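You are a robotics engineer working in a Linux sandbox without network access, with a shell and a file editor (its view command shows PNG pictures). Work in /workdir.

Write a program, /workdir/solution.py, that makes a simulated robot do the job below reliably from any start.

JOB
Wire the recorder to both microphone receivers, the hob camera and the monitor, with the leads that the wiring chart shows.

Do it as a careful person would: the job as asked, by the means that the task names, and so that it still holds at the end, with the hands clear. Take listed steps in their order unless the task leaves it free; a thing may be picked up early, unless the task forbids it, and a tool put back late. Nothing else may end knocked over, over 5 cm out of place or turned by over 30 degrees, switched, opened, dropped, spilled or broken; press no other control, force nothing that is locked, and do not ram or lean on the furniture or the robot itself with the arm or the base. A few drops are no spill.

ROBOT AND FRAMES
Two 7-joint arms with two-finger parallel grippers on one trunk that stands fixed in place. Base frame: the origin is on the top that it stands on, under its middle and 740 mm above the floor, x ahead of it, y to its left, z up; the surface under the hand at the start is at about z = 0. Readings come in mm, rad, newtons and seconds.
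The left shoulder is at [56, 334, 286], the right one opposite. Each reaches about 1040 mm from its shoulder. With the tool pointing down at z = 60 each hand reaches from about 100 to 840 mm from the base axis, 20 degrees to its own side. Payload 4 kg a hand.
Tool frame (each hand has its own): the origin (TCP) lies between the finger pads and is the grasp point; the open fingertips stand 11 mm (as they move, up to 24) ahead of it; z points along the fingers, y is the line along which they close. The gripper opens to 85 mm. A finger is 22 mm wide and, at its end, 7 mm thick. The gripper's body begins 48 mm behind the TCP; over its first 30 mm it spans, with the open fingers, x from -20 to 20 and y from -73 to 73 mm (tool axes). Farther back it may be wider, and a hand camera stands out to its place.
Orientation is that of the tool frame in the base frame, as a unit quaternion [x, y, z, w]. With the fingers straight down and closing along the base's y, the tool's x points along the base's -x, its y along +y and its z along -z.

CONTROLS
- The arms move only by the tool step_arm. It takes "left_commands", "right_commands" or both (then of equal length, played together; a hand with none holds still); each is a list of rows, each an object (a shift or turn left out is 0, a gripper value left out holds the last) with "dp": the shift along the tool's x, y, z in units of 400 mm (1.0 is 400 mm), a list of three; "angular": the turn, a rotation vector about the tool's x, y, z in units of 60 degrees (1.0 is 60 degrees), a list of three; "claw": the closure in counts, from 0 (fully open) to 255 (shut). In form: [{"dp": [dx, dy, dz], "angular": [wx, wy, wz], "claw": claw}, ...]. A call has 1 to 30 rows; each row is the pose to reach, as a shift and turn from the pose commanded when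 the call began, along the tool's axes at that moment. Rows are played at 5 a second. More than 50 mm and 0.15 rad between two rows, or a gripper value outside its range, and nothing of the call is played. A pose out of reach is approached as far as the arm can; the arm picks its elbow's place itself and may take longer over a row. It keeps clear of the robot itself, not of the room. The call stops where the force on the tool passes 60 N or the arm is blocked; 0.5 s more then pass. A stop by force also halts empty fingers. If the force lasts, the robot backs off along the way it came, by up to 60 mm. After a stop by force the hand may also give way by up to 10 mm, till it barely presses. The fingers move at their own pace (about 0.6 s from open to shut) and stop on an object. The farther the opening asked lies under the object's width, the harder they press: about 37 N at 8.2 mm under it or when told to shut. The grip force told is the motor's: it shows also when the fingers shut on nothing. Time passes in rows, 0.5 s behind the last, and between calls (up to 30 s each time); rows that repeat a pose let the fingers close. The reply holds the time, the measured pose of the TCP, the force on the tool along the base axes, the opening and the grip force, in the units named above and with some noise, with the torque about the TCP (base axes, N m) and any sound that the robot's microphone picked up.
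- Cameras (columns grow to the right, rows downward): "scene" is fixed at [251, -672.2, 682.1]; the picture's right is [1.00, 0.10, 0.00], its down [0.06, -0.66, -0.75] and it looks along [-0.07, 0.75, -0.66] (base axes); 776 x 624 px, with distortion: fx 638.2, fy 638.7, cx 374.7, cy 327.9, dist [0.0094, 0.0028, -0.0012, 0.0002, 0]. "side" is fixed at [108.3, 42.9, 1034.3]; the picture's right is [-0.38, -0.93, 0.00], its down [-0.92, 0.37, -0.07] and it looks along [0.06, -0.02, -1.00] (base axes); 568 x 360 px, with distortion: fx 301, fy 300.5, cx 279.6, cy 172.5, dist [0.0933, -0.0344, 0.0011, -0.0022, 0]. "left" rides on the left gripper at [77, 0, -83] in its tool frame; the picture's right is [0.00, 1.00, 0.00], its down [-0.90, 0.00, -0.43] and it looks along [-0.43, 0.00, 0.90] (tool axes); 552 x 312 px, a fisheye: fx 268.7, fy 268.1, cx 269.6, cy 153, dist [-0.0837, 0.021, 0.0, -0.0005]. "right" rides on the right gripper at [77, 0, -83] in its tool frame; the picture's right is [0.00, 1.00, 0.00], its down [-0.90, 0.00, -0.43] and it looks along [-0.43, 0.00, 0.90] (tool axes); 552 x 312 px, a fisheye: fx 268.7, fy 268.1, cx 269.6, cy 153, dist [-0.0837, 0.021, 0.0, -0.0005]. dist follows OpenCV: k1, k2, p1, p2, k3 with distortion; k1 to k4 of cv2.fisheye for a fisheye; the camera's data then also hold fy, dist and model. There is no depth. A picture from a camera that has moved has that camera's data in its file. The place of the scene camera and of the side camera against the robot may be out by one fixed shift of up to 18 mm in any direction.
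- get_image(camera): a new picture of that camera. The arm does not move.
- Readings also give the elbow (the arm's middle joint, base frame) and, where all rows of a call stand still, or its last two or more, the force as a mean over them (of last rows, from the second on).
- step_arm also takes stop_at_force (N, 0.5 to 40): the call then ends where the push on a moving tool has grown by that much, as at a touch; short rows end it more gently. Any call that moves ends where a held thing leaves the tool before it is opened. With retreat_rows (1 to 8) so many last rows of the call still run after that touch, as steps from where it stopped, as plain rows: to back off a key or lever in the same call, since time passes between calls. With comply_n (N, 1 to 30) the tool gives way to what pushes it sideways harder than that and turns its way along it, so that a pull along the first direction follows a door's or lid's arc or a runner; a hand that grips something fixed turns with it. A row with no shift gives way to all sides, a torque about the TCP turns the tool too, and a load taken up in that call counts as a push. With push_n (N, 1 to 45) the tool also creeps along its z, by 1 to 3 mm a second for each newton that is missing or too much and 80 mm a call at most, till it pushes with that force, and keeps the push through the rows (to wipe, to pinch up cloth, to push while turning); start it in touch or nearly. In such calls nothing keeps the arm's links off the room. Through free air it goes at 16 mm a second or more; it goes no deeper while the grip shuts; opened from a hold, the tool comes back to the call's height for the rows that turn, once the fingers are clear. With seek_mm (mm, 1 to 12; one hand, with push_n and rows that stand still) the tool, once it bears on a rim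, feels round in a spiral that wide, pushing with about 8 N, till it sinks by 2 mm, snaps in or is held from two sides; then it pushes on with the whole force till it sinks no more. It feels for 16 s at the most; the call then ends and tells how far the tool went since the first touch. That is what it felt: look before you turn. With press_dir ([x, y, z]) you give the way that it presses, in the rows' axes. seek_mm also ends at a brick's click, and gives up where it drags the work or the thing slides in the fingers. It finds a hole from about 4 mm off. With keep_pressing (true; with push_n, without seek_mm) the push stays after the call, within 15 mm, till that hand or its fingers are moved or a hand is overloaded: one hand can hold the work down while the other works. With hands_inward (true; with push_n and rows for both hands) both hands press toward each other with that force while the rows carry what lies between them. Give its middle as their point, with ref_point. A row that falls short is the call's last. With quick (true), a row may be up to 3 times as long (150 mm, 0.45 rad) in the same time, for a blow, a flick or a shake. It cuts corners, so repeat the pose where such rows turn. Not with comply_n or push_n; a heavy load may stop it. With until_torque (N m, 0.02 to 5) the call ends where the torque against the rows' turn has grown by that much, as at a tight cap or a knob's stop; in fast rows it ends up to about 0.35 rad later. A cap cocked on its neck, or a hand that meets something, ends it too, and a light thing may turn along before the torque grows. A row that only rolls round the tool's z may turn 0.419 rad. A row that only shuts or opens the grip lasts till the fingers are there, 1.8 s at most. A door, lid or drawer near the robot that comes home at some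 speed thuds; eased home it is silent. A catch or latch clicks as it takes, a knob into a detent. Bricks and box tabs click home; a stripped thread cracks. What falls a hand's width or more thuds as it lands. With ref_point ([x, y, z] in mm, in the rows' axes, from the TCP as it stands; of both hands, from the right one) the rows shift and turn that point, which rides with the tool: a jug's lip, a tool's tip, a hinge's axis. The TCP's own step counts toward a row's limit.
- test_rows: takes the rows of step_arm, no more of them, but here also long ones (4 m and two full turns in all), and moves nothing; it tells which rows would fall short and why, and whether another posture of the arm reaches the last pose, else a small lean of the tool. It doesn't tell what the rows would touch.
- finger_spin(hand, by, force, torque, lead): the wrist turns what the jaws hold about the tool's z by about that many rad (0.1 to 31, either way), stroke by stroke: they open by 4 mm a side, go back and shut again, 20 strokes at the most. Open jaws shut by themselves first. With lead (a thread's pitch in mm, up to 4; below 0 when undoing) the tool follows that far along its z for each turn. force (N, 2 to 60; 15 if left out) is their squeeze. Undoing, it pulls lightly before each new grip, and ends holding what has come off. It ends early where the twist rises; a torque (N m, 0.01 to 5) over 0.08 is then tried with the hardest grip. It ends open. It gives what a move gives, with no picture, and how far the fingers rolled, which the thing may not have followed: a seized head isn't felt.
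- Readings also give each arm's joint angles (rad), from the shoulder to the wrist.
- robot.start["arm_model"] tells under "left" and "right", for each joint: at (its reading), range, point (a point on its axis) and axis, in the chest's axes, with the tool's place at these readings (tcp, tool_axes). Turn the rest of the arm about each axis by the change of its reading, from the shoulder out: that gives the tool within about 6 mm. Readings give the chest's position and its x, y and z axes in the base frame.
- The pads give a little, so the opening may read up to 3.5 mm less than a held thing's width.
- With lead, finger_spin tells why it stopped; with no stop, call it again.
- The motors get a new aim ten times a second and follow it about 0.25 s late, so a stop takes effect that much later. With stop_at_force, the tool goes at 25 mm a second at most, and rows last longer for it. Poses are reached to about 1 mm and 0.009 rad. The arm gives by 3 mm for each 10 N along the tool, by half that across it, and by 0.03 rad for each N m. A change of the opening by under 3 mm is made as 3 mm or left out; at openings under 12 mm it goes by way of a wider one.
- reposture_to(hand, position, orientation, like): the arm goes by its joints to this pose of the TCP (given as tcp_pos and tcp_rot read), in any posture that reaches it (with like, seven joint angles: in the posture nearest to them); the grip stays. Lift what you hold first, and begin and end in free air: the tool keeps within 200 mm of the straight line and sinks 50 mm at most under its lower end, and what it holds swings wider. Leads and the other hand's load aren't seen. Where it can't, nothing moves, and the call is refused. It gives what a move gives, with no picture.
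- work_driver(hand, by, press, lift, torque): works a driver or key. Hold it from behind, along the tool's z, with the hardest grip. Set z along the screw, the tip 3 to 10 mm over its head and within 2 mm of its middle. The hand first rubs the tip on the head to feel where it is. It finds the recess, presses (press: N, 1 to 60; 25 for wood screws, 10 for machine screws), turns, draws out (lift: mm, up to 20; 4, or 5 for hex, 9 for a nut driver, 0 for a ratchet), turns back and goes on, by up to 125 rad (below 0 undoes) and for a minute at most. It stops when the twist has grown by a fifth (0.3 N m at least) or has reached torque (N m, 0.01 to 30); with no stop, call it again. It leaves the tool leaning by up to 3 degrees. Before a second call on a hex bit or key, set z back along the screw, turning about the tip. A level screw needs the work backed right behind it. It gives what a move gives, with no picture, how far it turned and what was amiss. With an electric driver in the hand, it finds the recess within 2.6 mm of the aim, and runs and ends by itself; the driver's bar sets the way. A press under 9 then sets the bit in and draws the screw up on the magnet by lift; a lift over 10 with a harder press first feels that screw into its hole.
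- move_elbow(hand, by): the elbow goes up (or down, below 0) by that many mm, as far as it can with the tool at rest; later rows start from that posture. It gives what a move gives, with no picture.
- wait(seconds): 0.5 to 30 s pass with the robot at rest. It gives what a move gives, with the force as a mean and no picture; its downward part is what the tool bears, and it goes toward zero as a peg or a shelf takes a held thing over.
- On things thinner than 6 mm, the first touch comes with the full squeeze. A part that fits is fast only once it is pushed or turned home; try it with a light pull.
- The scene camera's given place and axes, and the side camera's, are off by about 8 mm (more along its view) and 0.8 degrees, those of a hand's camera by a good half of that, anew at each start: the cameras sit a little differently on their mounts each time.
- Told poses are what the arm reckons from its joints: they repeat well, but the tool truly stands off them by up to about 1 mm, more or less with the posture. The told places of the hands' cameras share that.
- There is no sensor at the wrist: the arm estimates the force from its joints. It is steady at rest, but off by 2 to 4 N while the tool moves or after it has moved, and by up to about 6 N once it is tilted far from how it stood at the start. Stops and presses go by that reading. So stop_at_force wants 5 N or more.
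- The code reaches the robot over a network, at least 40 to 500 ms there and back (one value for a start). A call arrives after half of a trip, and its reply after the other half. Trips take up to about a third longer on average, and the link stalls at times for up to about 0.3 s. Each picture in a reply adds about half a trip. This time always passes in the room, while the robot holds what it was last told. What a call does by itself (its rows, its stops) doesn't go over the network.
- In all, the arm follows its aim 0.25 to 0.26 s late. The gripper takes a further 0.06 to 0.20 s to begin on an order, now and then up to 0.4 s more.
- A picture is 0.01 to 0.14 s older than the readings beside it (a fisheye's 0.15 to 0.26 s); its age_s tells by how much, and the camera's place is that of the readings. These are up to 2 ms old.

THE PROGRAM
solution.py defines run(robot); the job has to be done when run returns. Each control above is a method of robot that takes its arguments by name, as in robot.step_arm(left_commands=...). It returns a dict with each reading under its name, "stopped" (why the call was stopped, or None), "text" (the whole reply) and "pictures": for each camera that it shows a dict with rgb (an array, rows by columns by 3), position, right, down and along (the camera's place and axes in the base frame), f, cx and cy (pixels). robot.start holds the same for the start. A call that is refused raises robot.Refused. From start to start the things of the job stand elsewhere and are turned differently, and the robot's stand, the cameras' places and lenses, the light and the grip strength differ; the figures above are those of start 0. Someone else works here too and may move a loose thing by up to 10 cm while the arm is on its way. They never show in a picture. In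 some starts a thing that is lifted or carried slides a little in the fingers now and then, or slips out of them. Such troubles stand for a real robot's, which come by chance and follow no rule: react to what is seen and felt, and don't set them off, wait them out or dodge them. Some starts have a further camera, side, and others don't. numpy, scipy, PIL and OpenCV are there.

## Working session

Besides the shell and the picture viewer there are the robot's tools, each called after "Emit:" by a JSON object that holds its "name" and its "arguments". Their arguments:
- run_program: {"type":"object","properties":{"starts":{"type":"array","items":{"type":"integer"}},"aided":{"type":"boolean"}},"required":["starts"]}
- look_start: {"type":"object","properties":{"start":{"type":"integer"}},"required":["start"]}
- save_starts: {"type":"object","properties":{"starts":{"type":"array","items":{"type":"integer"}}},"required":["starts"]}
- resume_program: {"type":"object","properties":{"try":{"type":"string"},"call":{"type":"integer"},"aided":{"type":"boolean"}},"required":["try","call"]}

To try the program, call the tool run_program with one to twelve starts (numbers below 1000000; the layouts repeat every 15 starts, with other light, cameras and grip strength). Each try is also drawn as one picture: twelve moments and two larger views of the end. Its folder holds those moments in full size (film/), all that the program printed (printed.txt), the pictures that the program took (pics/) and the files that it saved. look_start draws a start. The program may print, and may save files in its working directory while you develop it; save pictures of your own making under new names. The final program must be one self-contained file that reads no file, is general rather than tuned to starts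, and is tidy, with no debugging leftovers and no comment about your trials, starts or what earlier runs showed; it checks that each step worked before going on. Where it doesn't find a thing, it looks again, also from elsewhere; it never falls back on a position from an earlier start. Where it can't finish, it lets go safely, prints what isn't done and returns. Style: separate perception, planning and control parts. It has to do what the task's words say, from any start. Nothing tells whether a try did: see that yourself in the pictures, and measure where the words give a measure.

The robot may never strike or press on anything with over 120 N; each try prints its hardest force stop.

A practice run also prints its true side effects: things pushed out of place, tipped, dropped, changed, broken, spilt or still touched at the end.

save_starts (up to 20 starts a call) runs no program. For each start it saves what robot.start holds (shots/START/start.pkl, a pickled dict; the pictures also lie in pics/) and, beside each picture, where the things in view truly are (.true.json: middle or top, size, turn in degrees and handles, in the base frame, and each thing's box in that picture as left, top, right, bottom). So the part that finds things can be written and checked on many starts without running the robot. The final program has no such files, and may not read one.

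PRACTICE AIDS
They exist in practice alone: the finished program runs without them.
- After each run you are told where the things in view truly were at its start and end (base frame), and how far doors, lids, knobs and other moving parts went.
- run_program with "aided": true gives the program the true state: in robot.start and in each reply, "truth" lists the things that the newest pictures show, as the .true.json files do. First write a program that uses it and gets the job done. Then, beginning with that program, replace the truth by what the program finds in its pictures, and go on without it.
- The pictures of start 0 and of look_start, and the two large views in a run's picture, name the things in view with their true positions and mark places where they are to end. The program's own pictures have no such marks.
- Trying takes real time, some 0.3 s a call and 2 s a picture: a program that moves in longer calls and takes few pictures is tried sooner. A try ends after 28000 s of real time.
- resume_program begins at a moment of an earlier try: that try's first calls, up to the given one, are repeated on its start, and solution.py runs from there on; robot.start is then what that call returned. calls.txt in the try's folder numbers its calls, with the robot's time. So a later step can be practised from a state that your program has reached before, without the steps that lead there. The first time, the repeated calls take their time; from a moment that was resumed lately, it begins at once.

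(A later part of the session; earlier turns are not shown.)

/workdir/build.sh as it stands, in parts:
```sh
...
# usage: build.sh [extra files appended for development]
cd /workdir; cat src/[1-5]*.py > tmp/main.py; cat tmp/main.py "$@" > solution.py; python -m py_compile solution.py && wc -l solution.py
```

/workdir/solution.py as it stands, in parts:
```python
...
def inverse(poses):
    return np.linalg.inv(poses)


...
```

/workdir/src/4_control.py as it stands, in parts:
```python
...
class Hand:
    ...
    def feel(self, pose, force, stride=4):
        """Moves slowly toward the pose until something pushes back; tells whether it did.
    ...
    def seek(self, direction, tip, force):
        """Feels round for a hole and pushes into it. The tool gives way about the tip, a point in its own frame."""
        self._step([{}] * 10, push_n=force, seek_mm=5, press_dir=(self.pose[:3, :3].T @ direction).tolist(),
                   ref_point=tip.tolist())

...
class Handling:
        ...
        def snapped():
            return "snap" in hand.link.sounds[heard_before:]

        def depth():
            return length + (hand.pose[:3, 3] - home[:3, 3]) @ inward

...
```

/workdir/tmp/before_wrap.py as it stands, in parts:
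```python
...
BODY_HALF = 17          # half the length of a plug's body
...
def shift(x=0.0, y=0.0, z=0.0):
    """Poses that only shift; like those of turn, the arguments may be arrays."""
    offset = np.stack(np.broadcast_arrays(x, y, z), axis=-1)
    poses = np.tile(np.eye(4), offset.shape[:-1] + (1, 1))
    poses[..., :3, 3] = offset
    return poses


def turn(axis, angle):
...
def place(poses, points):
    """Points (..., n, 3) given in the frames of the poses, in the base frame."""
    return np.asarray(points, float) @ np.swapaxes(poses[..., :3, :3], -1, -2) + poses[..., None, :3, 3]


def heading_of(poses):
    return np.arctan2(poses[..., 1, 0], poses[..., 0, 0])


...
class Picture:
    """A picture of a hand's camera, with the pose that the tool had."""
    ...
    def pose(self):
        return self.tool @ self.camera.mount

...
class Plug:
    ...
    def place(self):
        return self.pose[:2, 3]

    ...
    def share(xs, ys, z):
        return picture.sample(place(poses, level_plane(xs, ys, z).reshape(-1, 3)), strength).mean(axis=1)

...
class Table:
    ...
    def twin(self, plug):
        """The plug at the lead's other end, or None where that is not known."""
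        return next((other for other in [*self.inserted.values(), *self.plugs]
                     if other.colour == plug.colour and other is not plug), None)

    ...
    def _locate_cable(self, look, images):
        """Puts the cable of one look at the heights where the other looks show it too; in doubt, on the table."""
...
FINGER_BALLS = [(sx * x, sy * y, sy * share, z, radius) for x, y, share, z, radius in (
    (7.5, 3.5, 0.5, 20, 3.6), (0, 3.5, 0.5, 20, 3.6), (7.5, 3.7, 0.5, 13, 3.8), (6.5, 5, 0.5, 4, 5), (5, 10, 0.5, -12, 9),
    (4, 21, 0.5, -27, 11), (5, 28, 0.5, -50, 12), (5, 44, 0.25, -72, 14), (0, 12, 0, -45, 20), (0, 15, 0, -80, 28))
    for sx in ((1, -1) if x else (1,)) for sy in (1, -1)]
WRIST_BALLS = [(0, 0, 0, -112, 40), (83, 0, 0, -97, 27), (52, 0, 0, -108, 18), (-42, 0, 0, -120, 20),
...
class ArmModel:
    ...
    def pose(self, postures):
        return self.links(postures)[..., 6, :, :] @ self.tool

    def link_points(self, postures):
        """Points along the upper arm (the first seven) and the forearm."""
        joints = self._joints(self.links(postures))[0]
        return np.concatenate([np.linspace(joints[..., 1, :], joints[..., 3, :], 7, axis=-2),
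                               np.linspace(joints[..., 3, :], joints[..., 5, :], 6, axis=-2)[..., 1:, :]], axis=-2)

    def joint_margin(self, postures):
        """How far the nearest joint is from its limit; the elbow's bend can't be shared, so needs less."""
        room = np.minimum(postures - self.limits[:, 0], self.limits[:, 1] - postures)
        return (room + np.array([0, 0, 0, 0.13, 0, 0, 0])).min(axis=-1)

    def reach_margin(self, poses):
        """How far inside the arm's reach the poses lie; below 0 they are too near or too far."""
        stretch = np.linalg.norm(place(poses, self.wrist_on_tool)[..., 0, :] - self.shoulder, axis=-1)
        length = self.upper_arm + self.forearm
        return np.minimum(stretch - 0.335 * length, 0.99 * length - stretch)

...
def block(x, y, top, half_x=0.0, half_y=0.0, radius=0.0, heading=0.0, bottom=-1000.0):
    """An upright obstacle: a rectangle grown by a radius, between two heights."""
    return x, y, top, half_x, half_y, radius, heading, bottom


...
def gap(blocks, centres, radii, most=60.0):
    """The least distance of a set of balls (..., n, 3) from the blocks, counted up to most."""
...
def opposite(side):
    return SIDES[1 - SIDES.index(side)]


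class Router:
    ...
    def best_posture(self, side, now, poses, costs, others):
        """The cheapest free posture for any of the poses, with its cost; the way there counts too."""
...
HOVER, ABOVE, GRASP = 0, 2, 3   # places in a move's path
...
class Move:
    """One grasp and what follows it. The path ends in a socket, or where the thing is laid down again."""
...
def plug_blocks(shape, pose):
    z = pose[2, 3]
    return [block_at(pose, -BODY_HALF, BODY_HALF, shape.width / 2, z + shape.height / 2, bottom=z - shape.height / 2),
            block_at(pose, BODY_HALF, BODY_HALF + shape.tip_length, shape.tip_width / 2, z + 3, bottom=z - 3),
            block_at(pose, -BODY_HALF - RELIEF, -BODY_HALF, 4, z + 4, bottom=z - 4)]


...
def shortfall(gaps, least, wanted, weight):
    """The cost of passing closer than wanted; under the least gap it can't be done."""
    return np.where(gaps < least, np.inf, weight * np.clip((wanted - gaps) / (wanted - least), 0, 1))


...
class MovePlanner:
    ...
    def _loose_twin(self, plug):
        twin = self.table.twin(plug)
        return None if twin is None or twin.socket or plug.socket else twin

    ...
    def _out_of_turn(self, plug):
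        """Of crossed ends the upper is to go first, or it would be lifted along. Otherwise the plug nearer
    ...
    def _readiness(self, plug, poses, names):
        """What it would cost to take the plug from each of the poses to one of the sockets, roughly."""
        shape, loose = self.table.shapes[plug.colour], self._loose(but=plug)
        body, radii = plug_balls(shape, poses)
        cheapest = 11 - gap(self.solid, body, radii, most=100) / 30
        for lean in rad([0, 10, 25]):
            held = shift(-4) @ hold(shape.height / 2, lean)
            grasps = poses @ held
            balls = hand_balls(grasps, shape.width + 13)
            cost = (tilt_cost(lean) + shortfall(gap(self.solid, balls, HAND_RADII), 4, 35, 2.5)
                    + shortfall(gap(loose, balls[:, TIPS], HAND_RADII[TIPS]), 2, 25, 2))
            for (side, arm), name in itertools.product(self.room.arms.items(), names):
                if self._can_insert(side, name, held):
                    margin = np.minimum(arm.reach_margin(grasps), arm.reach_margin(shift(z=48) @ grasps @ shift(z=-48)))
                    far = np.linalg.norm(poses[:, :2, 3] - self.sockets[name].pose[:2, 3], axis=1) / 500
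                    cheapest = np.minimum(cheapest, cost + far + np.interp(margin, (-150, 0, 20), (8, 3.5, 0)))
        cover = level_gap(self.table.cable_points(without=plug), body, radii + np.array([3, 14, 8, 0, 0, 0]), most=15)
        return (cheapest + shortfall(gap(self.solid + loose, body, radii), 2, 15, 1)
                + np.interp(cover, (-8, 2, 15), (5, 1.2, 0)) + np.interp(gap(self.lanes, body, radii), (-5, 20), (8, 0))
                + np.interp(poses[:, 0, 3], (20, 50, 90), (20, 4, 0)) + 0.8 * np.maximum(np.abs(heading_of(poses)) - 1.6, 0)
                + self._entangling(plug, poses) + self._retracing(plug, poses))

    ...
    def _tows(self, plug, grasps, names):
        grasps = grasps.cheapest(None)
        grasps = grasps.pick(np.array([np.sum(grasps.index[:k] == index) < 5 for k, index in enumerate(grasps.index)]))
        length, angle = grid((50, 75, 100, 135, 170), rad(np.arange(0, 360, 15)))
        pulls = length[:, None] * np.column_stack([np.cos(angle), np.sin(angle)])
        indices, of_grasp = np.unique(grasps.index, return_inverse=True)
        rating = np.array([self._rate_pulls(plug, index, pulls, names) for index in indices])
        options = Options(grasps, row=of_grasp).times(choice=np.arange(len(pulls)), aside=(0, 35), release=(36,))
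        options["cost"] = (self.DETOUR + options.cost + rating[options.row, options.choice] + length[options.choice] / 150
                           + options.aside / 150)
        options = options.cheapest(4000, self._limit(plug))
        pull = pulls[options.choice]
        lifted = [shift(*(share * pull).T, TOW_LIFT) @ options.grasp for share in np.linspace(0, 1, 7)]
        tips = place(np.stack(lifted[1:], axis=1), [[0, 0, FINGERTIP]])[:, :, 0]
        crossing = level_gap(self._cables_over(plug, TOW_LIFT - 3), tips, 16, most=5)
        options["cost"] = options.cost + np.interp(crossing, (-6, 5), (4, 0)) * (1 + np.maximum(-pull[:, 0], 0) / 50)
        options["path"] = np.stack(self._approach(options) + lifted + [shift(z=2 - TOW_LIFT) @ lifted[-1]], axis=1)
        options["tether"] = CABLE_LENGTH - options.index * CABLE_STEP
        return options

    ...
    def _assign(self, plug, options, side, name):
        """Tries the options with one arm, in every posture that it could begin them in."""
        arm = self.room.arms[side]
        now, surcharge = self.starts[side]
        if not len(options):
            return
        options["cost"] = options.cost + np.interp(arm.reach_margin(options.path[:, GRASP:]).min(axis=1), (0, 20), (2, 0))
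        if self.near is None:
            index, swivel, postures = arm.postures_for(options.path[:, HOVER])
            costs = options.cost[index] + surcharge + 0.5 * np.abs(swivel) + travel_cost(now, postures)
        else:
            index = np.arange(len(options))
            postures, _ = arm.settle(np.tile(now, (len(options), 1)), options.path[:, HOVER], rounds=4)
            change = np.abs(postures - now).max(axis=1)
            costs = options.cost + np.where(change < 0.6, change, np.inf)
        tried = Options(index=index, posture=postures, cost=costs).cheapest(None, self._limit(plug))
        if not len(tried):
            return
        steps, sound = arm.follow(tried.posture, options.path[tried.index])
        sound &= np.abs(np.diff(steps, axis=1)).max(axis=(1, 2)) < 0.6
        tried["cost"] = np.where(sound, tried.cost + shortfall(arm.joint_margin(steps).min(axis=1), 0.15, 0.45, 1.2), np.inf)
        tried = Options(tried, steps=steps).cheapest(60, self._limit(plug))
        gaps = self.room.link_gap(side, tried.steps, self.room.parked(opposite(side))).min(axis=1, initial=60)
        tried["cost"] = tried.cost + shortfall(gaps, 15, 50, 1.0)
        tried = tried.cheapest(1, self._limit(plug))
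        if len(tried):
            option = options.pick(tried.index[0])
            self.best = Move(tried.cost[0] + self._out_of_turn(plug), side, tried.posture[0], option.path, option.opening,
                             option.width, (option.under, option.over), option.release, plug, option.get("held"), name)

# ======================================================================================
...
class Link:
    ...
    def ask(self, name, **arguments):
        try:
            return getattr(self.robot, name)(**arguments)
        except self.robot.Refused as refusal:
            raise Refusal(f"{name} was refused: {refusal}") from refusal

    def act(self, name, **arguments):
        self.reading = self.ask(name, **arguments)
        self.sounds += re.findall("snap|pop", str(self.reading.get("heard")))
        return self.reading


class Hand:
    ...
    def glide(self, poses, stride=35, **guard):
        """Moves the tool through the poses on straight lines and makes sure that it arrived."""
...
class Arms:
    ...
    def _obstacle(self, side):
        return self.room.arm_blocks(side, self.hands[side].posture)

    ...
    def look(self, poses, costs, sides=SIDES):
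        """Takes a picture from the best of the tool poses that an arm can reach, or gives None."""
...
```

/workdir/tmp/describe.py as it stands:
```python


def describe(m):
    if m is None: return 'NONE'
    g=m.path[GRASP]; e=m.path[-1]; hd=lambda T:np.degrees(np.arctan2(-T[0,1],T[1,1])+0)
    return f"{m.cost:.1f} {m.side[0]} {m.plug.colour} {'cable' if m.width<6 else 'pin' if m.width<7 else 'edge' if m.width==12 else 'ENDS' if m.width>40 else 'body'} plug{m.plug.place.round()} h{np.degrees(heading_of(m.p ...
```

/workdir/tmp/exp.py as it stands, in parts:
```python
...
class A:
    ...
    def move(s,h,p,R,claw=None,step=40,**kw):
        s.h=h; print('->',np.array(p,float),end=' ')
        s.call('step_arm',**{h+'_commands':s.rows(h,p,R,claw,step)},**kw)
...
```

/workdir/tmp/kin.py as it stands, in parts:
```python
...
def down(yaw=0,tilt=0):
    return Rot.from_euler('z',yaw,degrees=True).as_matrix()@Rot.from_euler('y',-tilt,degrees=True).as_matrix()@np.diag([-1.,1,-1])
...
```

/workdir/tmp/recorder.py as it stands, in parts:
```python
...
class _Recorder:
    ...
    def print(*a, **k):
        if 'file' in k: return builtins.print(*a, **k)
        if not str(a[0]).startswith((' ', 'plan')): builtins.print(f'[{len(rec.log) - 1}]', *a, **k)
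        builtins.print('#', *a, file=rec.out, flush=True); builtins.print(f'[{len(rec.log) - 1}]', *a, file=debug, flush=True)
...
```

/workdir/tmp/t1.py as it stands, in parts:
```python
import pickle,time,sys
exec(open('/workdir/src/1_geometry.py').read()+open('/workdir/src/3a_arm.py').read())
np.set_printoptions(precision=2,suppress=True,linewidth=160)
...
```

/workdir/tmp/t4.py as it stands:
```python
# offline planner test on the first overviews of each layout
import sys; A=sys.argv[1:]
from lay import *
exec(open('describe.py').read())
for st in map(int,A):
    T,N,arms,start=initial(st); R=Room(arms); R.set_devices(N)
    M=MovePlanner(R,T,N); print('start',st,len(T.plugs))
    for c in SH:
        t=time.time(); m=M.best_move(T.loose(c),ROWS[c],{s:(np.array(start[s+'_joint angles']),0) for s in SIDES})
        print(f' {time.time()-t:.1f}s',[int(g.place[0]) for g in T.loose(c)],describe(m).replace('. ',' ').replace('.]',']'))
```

```bash
cd /workdir && python - <<'E'
import textwrap
def put(f,changes):
    L=open(f).read().split('\n')
    for n in sorted(changes,reverse=True):
        k,new=changes[n]; ind=L[n-1][:len(L[n-1])-len(L[n-1].lstrip())]
        L[n-1:n-1+k]=[ind+l if l else '' for l in new.split('\n')]
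    open(f,'w').write('\n'.join(L))
put('src/2b_plugs.py',{
164:(2,'''beside = np.arange(0.5, 5)
front = share(BODY_HALF - beside, (-2, 0, 2), top) - share(BODY_HALF + beside, (-2, 0, 2), top)
back = share(beside - BODY_HALF, (-1, 0, 1), 4.5) - share(-BODY_HALF - beside, (-1, 0, 1), 4.5)'''),
285:(1,'''"""What is known of the leads: the plugs in sockets, and the loose plugs and cables seen since the last move."""'''),
355:(1,'''found = [plug for look in self.looks for plug in look.plugs]
for plug in sorted(found, key=lambda plug: (not plug.sure, plug.doubt)):'''),
362:(1,'''self.cables[colour] = np.vstack([np.empty((0, 3))] + [self._locate_cable(look, images) for look in images])'''),
392:(1,'''probes = points[-1] + ways[:, None] * np.arange(3, 13, 1.5)[:, None]
off = np.minimum(lying.query(probes)[0], 5).mean(axis=1)''')})
put('src/3a_arm.py',{
14:(2,'''(7.5, 3.5, 0.5, 20, 3.6), (0, 3.5, 0.5, 20, 3.6), (7.5, 3.7, 0.5, 13, 3.8), (6.5, 5, 0.5, 4, 5),
(5, 10, 0.5, -12, 9), (4, 21, 0.5, -27, 11), (5, 28, 0.5, -50, 12), (5, 44, 0.25, -72, 14),
(0, 12, 0, -45, 20), (0, 15, 0, -80, 28))'''),
193:(1,'''self.margins = [block(0, y, 130, 2000, 1000) for y in (max(sideways) + 1230, min(sideways) - 1230)]'''),
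212:(1,'''hand = place(arm.pose(posture), [(0, 0, z) for z in (-230, -150, -70, -20)])
points = np.concatenate([arm.link_points(posture), hand])''')})
put('src/3c_moves.py',{
169:(1,'''"""Grasps of a video plug between its tip and a rear corner; they need no room at its side."""'''),
280:(1,'''if not np.isfinite(costs[best]):
    return [*way, move.path[GRASP]]
return [*way[:index[best] + 1], over[best], down[best]]'''),
308:(1,'''if plug.colour not in self.crossed:
    return False
return (plug.place - self._loose_twin(plug).place) @ self.crossed[plug.colour][0] > 0'''),
342:(1,'''blocks = plug_blocks(twin.shape, twin.pose)
least = np.min([gap(blocks, body - share * dragged, radii) for share in (0.5, 1)], axis=0)'''),
380:(1,'''"""Poses of a held plug that gets clear, rises, and swings to the goal in a slight bow; adds their cost."""'''),
450:(1,'''+ np.interp(poses[:, 0, 3], (20, 50, 90), (20, 4, 0))
+ 0.8 * np.maximum(np.abs(heading_of(poses)) - 1.6, 0)'''),
469:(1,'''height = plug.shape.height / 2 + 2 * on_edge
goals = shift(x, plug.place[1] + y, height) @ turn("z", heading_of(plug.pose) + swing)'''),
473:(1,'''stretch = np.linalg.norm(goals[:, :2, 3] - twin.place, axis=1)
places["cost"] = places.cost + np.maximum(330 - stretch, 0) / 60'''),
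490:(1,'''stiffness = np.interp(length, (80, 130, 190), (0.95, 0.8, 0.4))
moved = np.maximum(drawn - 20, 0) * back + stiffness * (pulls - drawn * back)'''),
504:(2,'''options["cost"] = (self.DETOUR + options.cost + rating[options.row, options.choice]
                   + length[options.choice] / 150 + options.aside / 150)'''),
556:(1,'''reach = arm.reach_margin(options.path[:, GRASP:]).min(axis=1)
options["cost"] = options.cost + np.interp(reach, (0, 20), (2, 0))'''),
570:(1,'''near_limits = shortfall(arm.joint_margin(steps).min(axis=1), 0.15, 0.45, 1.2)
tried["cost"] = np.where(sound, tried.cost + near_limits, np.inf)'''),
577:(2,'''self.best = Move(tried.cost[0] + self._out_of_turn(plug), side, tried.posture[0], option.path,
                 option.opening, option.width, (option.under, option.over), option.release, plug,
                 option.get("held"), name)''')})
put('src/4_control.py',{
56:(1,'''shot = self.link.ask("get_image", camera=self.side)["pictures"][self.side]
return Picture(shot["rgb"], self.camera, self.pose)'''),
119:(2,'''orientation = Rotation.from_matrix(pose[:3, :3]).as_quat()
stopped = self.link.act("reposture_to", hand=self.side, position=pose[:3, 3].tolist(),
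                        orientation=orientation.tolist(), like=like.tolist())["stopped"]'''),
168:(1,'''others = self._obstacle(opposite(side))
posture = self.router.best_posture(side, self.hands[side].posture, poses, costs, others)[1]'''),
252:(1,'''pull = self.UNPLUG if self.move.plug.socket else self.SNAG
self.hand.glide(self.path[GRASP + 1:-1], stride=22, stop_at_force=pull)'''),
284:(1,'''outward = -seat[:3, 0]
hand.glide([shift(*((depth + 8) * outward)) @ jammed, shift(*(stand_off * outward)) @ home], stride=6)''')})
put('src/5_job.py',{101:(1,'''"""Looks down from both sides of where the lead was last seen, then from elsewhere, then along its cable."""''')})
E
./build.sh; awk 'length>120{print FILENAME":"FNR": "length}' src/*.py; diff tmp/before_wrap.py solution.py | grep '^[<>]' | cut -c1-140 | sed -n '1,200p' | grep -A3 -B3 -e "Move(" -e "reposture" -e "(4, 21" -e "options.aside / 150"; sed -n '/^class Handling/,$p' solution.py | sed -n '1,115p'
```

```text
2304 solution.py
>             probes = points[-1] + ways[:, None] * np.arange(3, 13, 1.5)[:, None]
>             off = np.minimum(lying.query(probes)[0], 5).mean(axis=1)
<     (7.5, 3.5, 0.5, 20, 3.6), (0, 3.5, 0.5, 20, 3.6), (7.5, 3.7, 0.5, 13, 3.8), (6.5, 5, 0.5, 4, 5), (5, 10, 0.5, -12, 9),
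<     (4, 21, 0.5, -27, 11), (5, 28, 0.5, -50, 12), (5, 44, 0.25, -72, 14), (0, 12, 0, -45, 20), (0, 15, 0, -80, 28))
>     (7.5, 3.5, 0.5, 20, 3.6), (0, 3.5, 0.5, 20, 3.6), (7.5, 3.7, 0.5, 13, 3.8), (6.5, 5, 0.5, 4, 5),
>     (5, 10, 0.5, -12, 9), (4, 21, 0.5, -27, 11), (5, 28, 0.5, -50, 12), (5, 44, 0.25, -72, 14),
>     (0, 12, 0, -45, 20), (0, 15, 0, -80, 28))
<         self.margins = [block(0, max(sideways) + 1230, 130, 2000, 1000), block(0, min(sideways) - 1230, 130, 2000, 1000)]
>         self.margins = [block(0, y, 130, 2000, 1000) for y in (max(sideways) + 1230, min(sideways) - 1230)]
--
>         stiffness = np.interp(length, (80, 130, 190), (0.95, 0.8, 0.4))
>         moved = np.maximum(drawn - 20, 0) * back + stiffness * (pulls - drawn * back)
<         options["cost"] = (self.DETOUR + options.cost + rating[options.row, options.choice] + length[options.choice] / 150
<                            + options.aside / 150)
>         options["cost"] = (self.DETOUR + options.cost + rating[options.row, options.choice]
>                            + length[options.choice] / 150 + options.aside / 150)
<         options["cost"] = options.cost + np.interp(arm.reach_margin(options.path[:, GRASP:]).min(axis=1), (0, 20), (2, 0))
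>         reach = arm.reach_margin(options.path[:, GRASP:]).min(axis=1)
>         options["cost"] = options.cost + np.interp(reach, (0, 20), (2, 0))
<         tried["cost"] = np.where(sound, tried.cost + shortfall(arm.joint_margin(steps).min(axis=1), 0.15, 0.45, 1.2), np.inf)
>         near_limits = shortfall(arm.joint_margin(steps).min(axis=1), 0.15, 0.45, 1.2)
>         tried["cost"] = np.where(sound, tried.cost + near_limits, np.inf)
<             self.best = Move(tried.cost[0] + self._out_of_turn(plug), side, tried.posture[0], option.path, option.opening,
<                              option.width, (option.under, option.over), option.release, plug, option.get("held"), name)
>             self.best = Move(tried.cost[0] + self._out_of_turn(plug), side, tried.posture[0], option.path,
>                              option.opening, option.width, (option.under, option.over), option.release, plug,
>                              option.get("held"), name)
<         return Picture(self.link.ask("get_image", camera=self.side)["pictures"][self.side]["rgb"], self.camera, self.pose)
>         shot = self.link.ask("get_image", camera=self.side)["pictures"][self.side]
>         return Picture(shot["rgb"], self.camera, self.pose)
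<                 stopped = self.link.act("reposture_to", hand=self.side, position=pose[:3, 3].tolist(), like=like.tolist(),
<                                         orientation=Rotation.from_matrix(pose[:3, :3]).as_quat().tolist())["stopped"]
>                 orientation = Rotation.from_matrix(pose[:3, :3]).as_quat()
>                 stopped = self.link.act("reposture_to", hand=self.side, position=pose[:3, 3].tolist(),
>                                         orientation=orientation.tolist(), like=like.tolist())["stopped"]
<         posture = self.router.best_posture(side, self.hands[side].posture, poses, costs, self._obstacle(opposite(side)))[1]
>         others = self._obstacle(opposite(side))
class Handling:
    """Carries out a move with one hand, which already hovers over its spot."""
    SNAG = 11           # a pull of so many N on the cable ends a carry
    UNPLUG = 25         # the same while a plug is drawn out of its socket
    PUSH = 30           # on a plug that is to go home
    GIVE = 35           # the arm may have to aim so many mm beyond home to push that hard

    def __init__(self, hand, move):
        self.hand = hand
        self.move = move
        self.path = move.path
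        self.taken = False
        self.felt_width = 0

    @property
    def holding(self):
        return self.taken and self.hand.width > 2

    def _check_hold(self, square=False):
        """Makes sure by their opening that the fingers hold the thing, and if asked that they hold it squarely."""
        under, over = self.move.leeway
        if not -under < self.hand.width - self.move.width < (1.8 if square else over):
            raise Setback(f"the fingers hold {self.hand.width:.1f} mm instead of {self.move.width:.1f} mm")

    def take(self):
        """Feels its way down to the table, shuts the fingers and makes sure of what they hold."""
        hand, grasp = self.hand, self.path[GRASP]
        hand.open_to(self.move.opening)
        if not hand.can_glide(self.path[:GRASP + 1]):
            raise Setback("the hand can't reach down there")
        hand.glide(self.path[:ABOVE + 1], stride=25)
        height = hand.pose[2, 3] - grasp[2, 3] + 1.2 if hand.feel(shift(z=-5) @ grasp, force=6) else 0
        if height > 4.5:
            raise Setback(f"the fingers met something {height:.0f} mm too early")
        hand.glide([shift(z=height) @ grasp])
        hand.open_to(0)
        self.felt_width = hand.width
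        self.path = shift(z=hand.pose[2, 3] - grasp[2, 3]) @ self.path
        self._check_hold()
        self.taken = True
        self._check_hold(square=bool(self.move.socket))

    def carry(self):
        """Goes along the path up to its last step."""
        pull = self.UNPLUG if self.move.plug.socket else self.SNAG
        self.hand.glide(self.path[GRASP + 1:-1], stride=22, stop_at_force=pull)
        self._check_hold()

    def lay_down(self):
        if self.hand.feel(self.path[-1], force=7) and self.hand.pose[2, 3] > self.path[-1][2, 3] + 6:
            raise Setback("something lies in the place that was to be free")

    def put_back(self, way):
        """Goes back as far as the cable lets it, and feels its way down from there."""
        try:
            self.hand.glide(way[:-1], stride=22, stop_at_force=self.SNAG)
        finally:
            self.hand.feel(shift(z=way[-1][2, 3] - self.hand.pose[2, 3]) @ self.hand.pose, force=7)

    def plug_in(self, socket):
        """From just before the socket's mouth, feels the plug in and pushes till it snaps home."""
        hand, plug, home = self.hand, self.move.plug, self.path[-1]
        seat = socket.pose @ shift(-BODY_HALF)
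        stand_off = socket.shape.tip_length + STAND_OFF
        picture = hand.picture()
        ahead = find_along(picture, plug.colour, plug.shape, seat @ shift(-stand_off), np.arange(-14, 14.1, 0.5))
        if ahead is None or abs(ahead) > 10:
            raise Setback("the plug has shifted in the fingers")
        if sleeve_darkness(picture, seat @ shift(ahead - stand_off)) < 0.1:
            raise Setback("the plug is back to front")
        for _ in range(3):
            depth = self._push_home(socket, home)
            if depth is None:
                return
            jammed = hand.pose
            if depth > 4:
                home = straightened(home, jammed, socket)
            outward = -seat[:3, 0]
            hand.glide([shift(*((depth + 8) * outward)) @ jammed, shift(*(stand_off * outward)) @ home], stride=6)
            self._check_hold(square=True)
        raise Setback("the plug did not go home")

    def _push_home(self, socket, home):
        """Gives None once the plug has snapped in, else how deep its tip got."""
        hand, inward, length = self.hand, socket.pose[:3, 0], socket.shape.tip_length
        heard_before = len(hand.link.sounds)

        def snapped():
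            return "snap" in hand.link.sounds[heard_before:]

        def depth():
            return length + (hand.pose[:3, 3] - home[:3, 3]) @ inward

        touched = hand.feel(shift(*(8 * inward)) @ home, force=7)
        if touched and not snapped() and depth() < 9:
            hand.seek(inward, place(inverse(home) @ socket.pose, [[length, 0, 0]])[0], self.PUSH)
        if touched and not snapped() and depth() > 2:
            hand.feel(shift(*((length - depth() + self.GIVE) * inward)) @ hand.pose, self.PUSH, stride=2)
        return None if snapped() else depth()

    def let_go(self):
        """Opens the fingers and draws them out upward between their pads' planes, then also away from the devices."""
        hand = self.hand
        hand.open_to(max(hand.width + 10, self.move.release if self.taken else self.move.opening))
        closing = hand.pose[:3, 1]
        clear = shift(*(28 * unit(np.array([0, 0, 1]) - closing[2] * closing))) @ hand.pose
        back = 15 if self.move.socket and clear[2, 3] > self.path[-1][2, 3] + 15 else 0
        hand.glide([clear, shift(-back, 0, max(125 - clear[2, 3], 25)) @ clear])
        hand.open_to(TRAVEL_OPENING)

# ======================================================================================
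# The job
# ======================================================================================

class Survey:
```

```bash
cd /workdir/tmp && timeout 500 python t4.py 0 8 14 | cut -c1-150; grep -n -i -E "start [0-9]|trial|run [0-9]|earlier|debug|truth|open\(|pickle" ../solution.py
```

```text
start 0 8
 0.9s [71, 114] 1.9 r red body plug[114 106] h-115 spot[116 110] hand-115 tilt5 open28 -> CHEF h0
 0.5s [234, 192] 2.3 r blue body plug[235 183] h-88 spot[235 187] hand-88 tilt0 open28 -> HOST h0
 0.3s [255, 206] 3.0 l yellow body plug[255   3] h91 spot[255  -1] hand91 tilt5 open34 -> CAMERA h0
 0.3s [122, 90] 2.0 l green body plug[123 -81] h128 spot[125 -84] hand128 tilt10 open34 -> MONITOR h0
start 8 8
 0.6s [141, 92] 3.4 l red body plug[141 446] h-88 spot[141 444] hand-88 tilt30 open28 -> CHEF h0
 0.9s [190, 230] 3.0 l blue body plug[230 453] h-57 spot[231 452] hand-57 tilt30 open28 -> HOST h0
 0.4s [257, 215] 2.4 r yellow body plug[258 188] h116 spot[259 184] hand-64 tilt-10 open34 -> CAMERA h-180
 0.3s [210, 170] 1.4 r green body plug[211 285] h57 spot[211 285] hand57 tilt20 open34 -> MONITOR h0
start 14 8
 2.9s [227, 275] 10.3 r red body plug[275 109] h-91 spot[275 112] hand-91 tilt30 open23 -> MIC 1 h-0
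 1.1s [248, 294] 10.3 r blue body plug[248 -16] h-110 spot[250 -12] hand-110 tilt5 open28 -> MIC 2 h-0
 2.0s [243, 290] 9.3 l yellow ENDS plug[ 291 -133] h80 spot[ 278 -125] hand-18 tilt6 open55 -> [ 164 -104] h-18
 0.6s [105, 149] 1.9 l green body plug[150 -37] h69 spot[149 -40] hand69 tilt10 open34 -> MONITOR h-0
604:        self.open_cells = self.is_open(self.plane(0))
609:    def is_open(self, points):
807:        return points[self.ground.is_open(points)]
```

```bash
cd /workdir && python - <<'E'
import glob
f='src/4_control.py'; s=open(f).read()
a='''        touched = hand.feel(shift(*(8 * inward)) @ home, force=7)
        if touched and not snapped() and depth() < 9:
            hand.seek(inward, place(inverse(home) @ socket.pose, [[length, 0, 0]])[0], self.PUSH)
        if touched and not snapped() and depth() > 2:
'''
b='''        touched = hand.feel(shift(*(8 * inward)) @ home, force=7) or snapped()
        if touched and not snapped() and depth() < 9:
            hand.seek(inward, place(inverse(home) @ socket.pose, [[length, 0, 0]])[0], self.PUSH)
            if snapped():
                return None
        if touched and depth() > 2:
'''
assert s.count(a)==1; open(f,'w').write(s.replace(a,b))
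files=sorted(glob.glob('src/[1-5]*.py'))
for k,f in enumerate(files):
    s=open(f).read().strip('\n')+'\n'
    open(f,'w').write(s if k==0 else '\n\n'+s)
E
./build.sh && python - <<'E'
import re
s=open('/workdir/solution.py').read()
print([s[m.end():m.end()+40].split('\n')[0] for m in re.finditer(r'[^\n]\n\n(?=(def |class |@|# ====))',s) ])
print(len(re.findall(r'\n\n\n\n',s)))
E
rm -rf src_v7 && cp -r src src_v7 && cp solution.py tmp/final_v7.py && md5sum solution.py
```

```text
2308 solution.py
['@dataclass(frozen=True)', 'def unit(vectors):', 'class Camera:', 'class Refusal(Setback):', 'class Survey:']
0
47a55aa4ec90defafd2002f7b87f7c2c  solution.py
```

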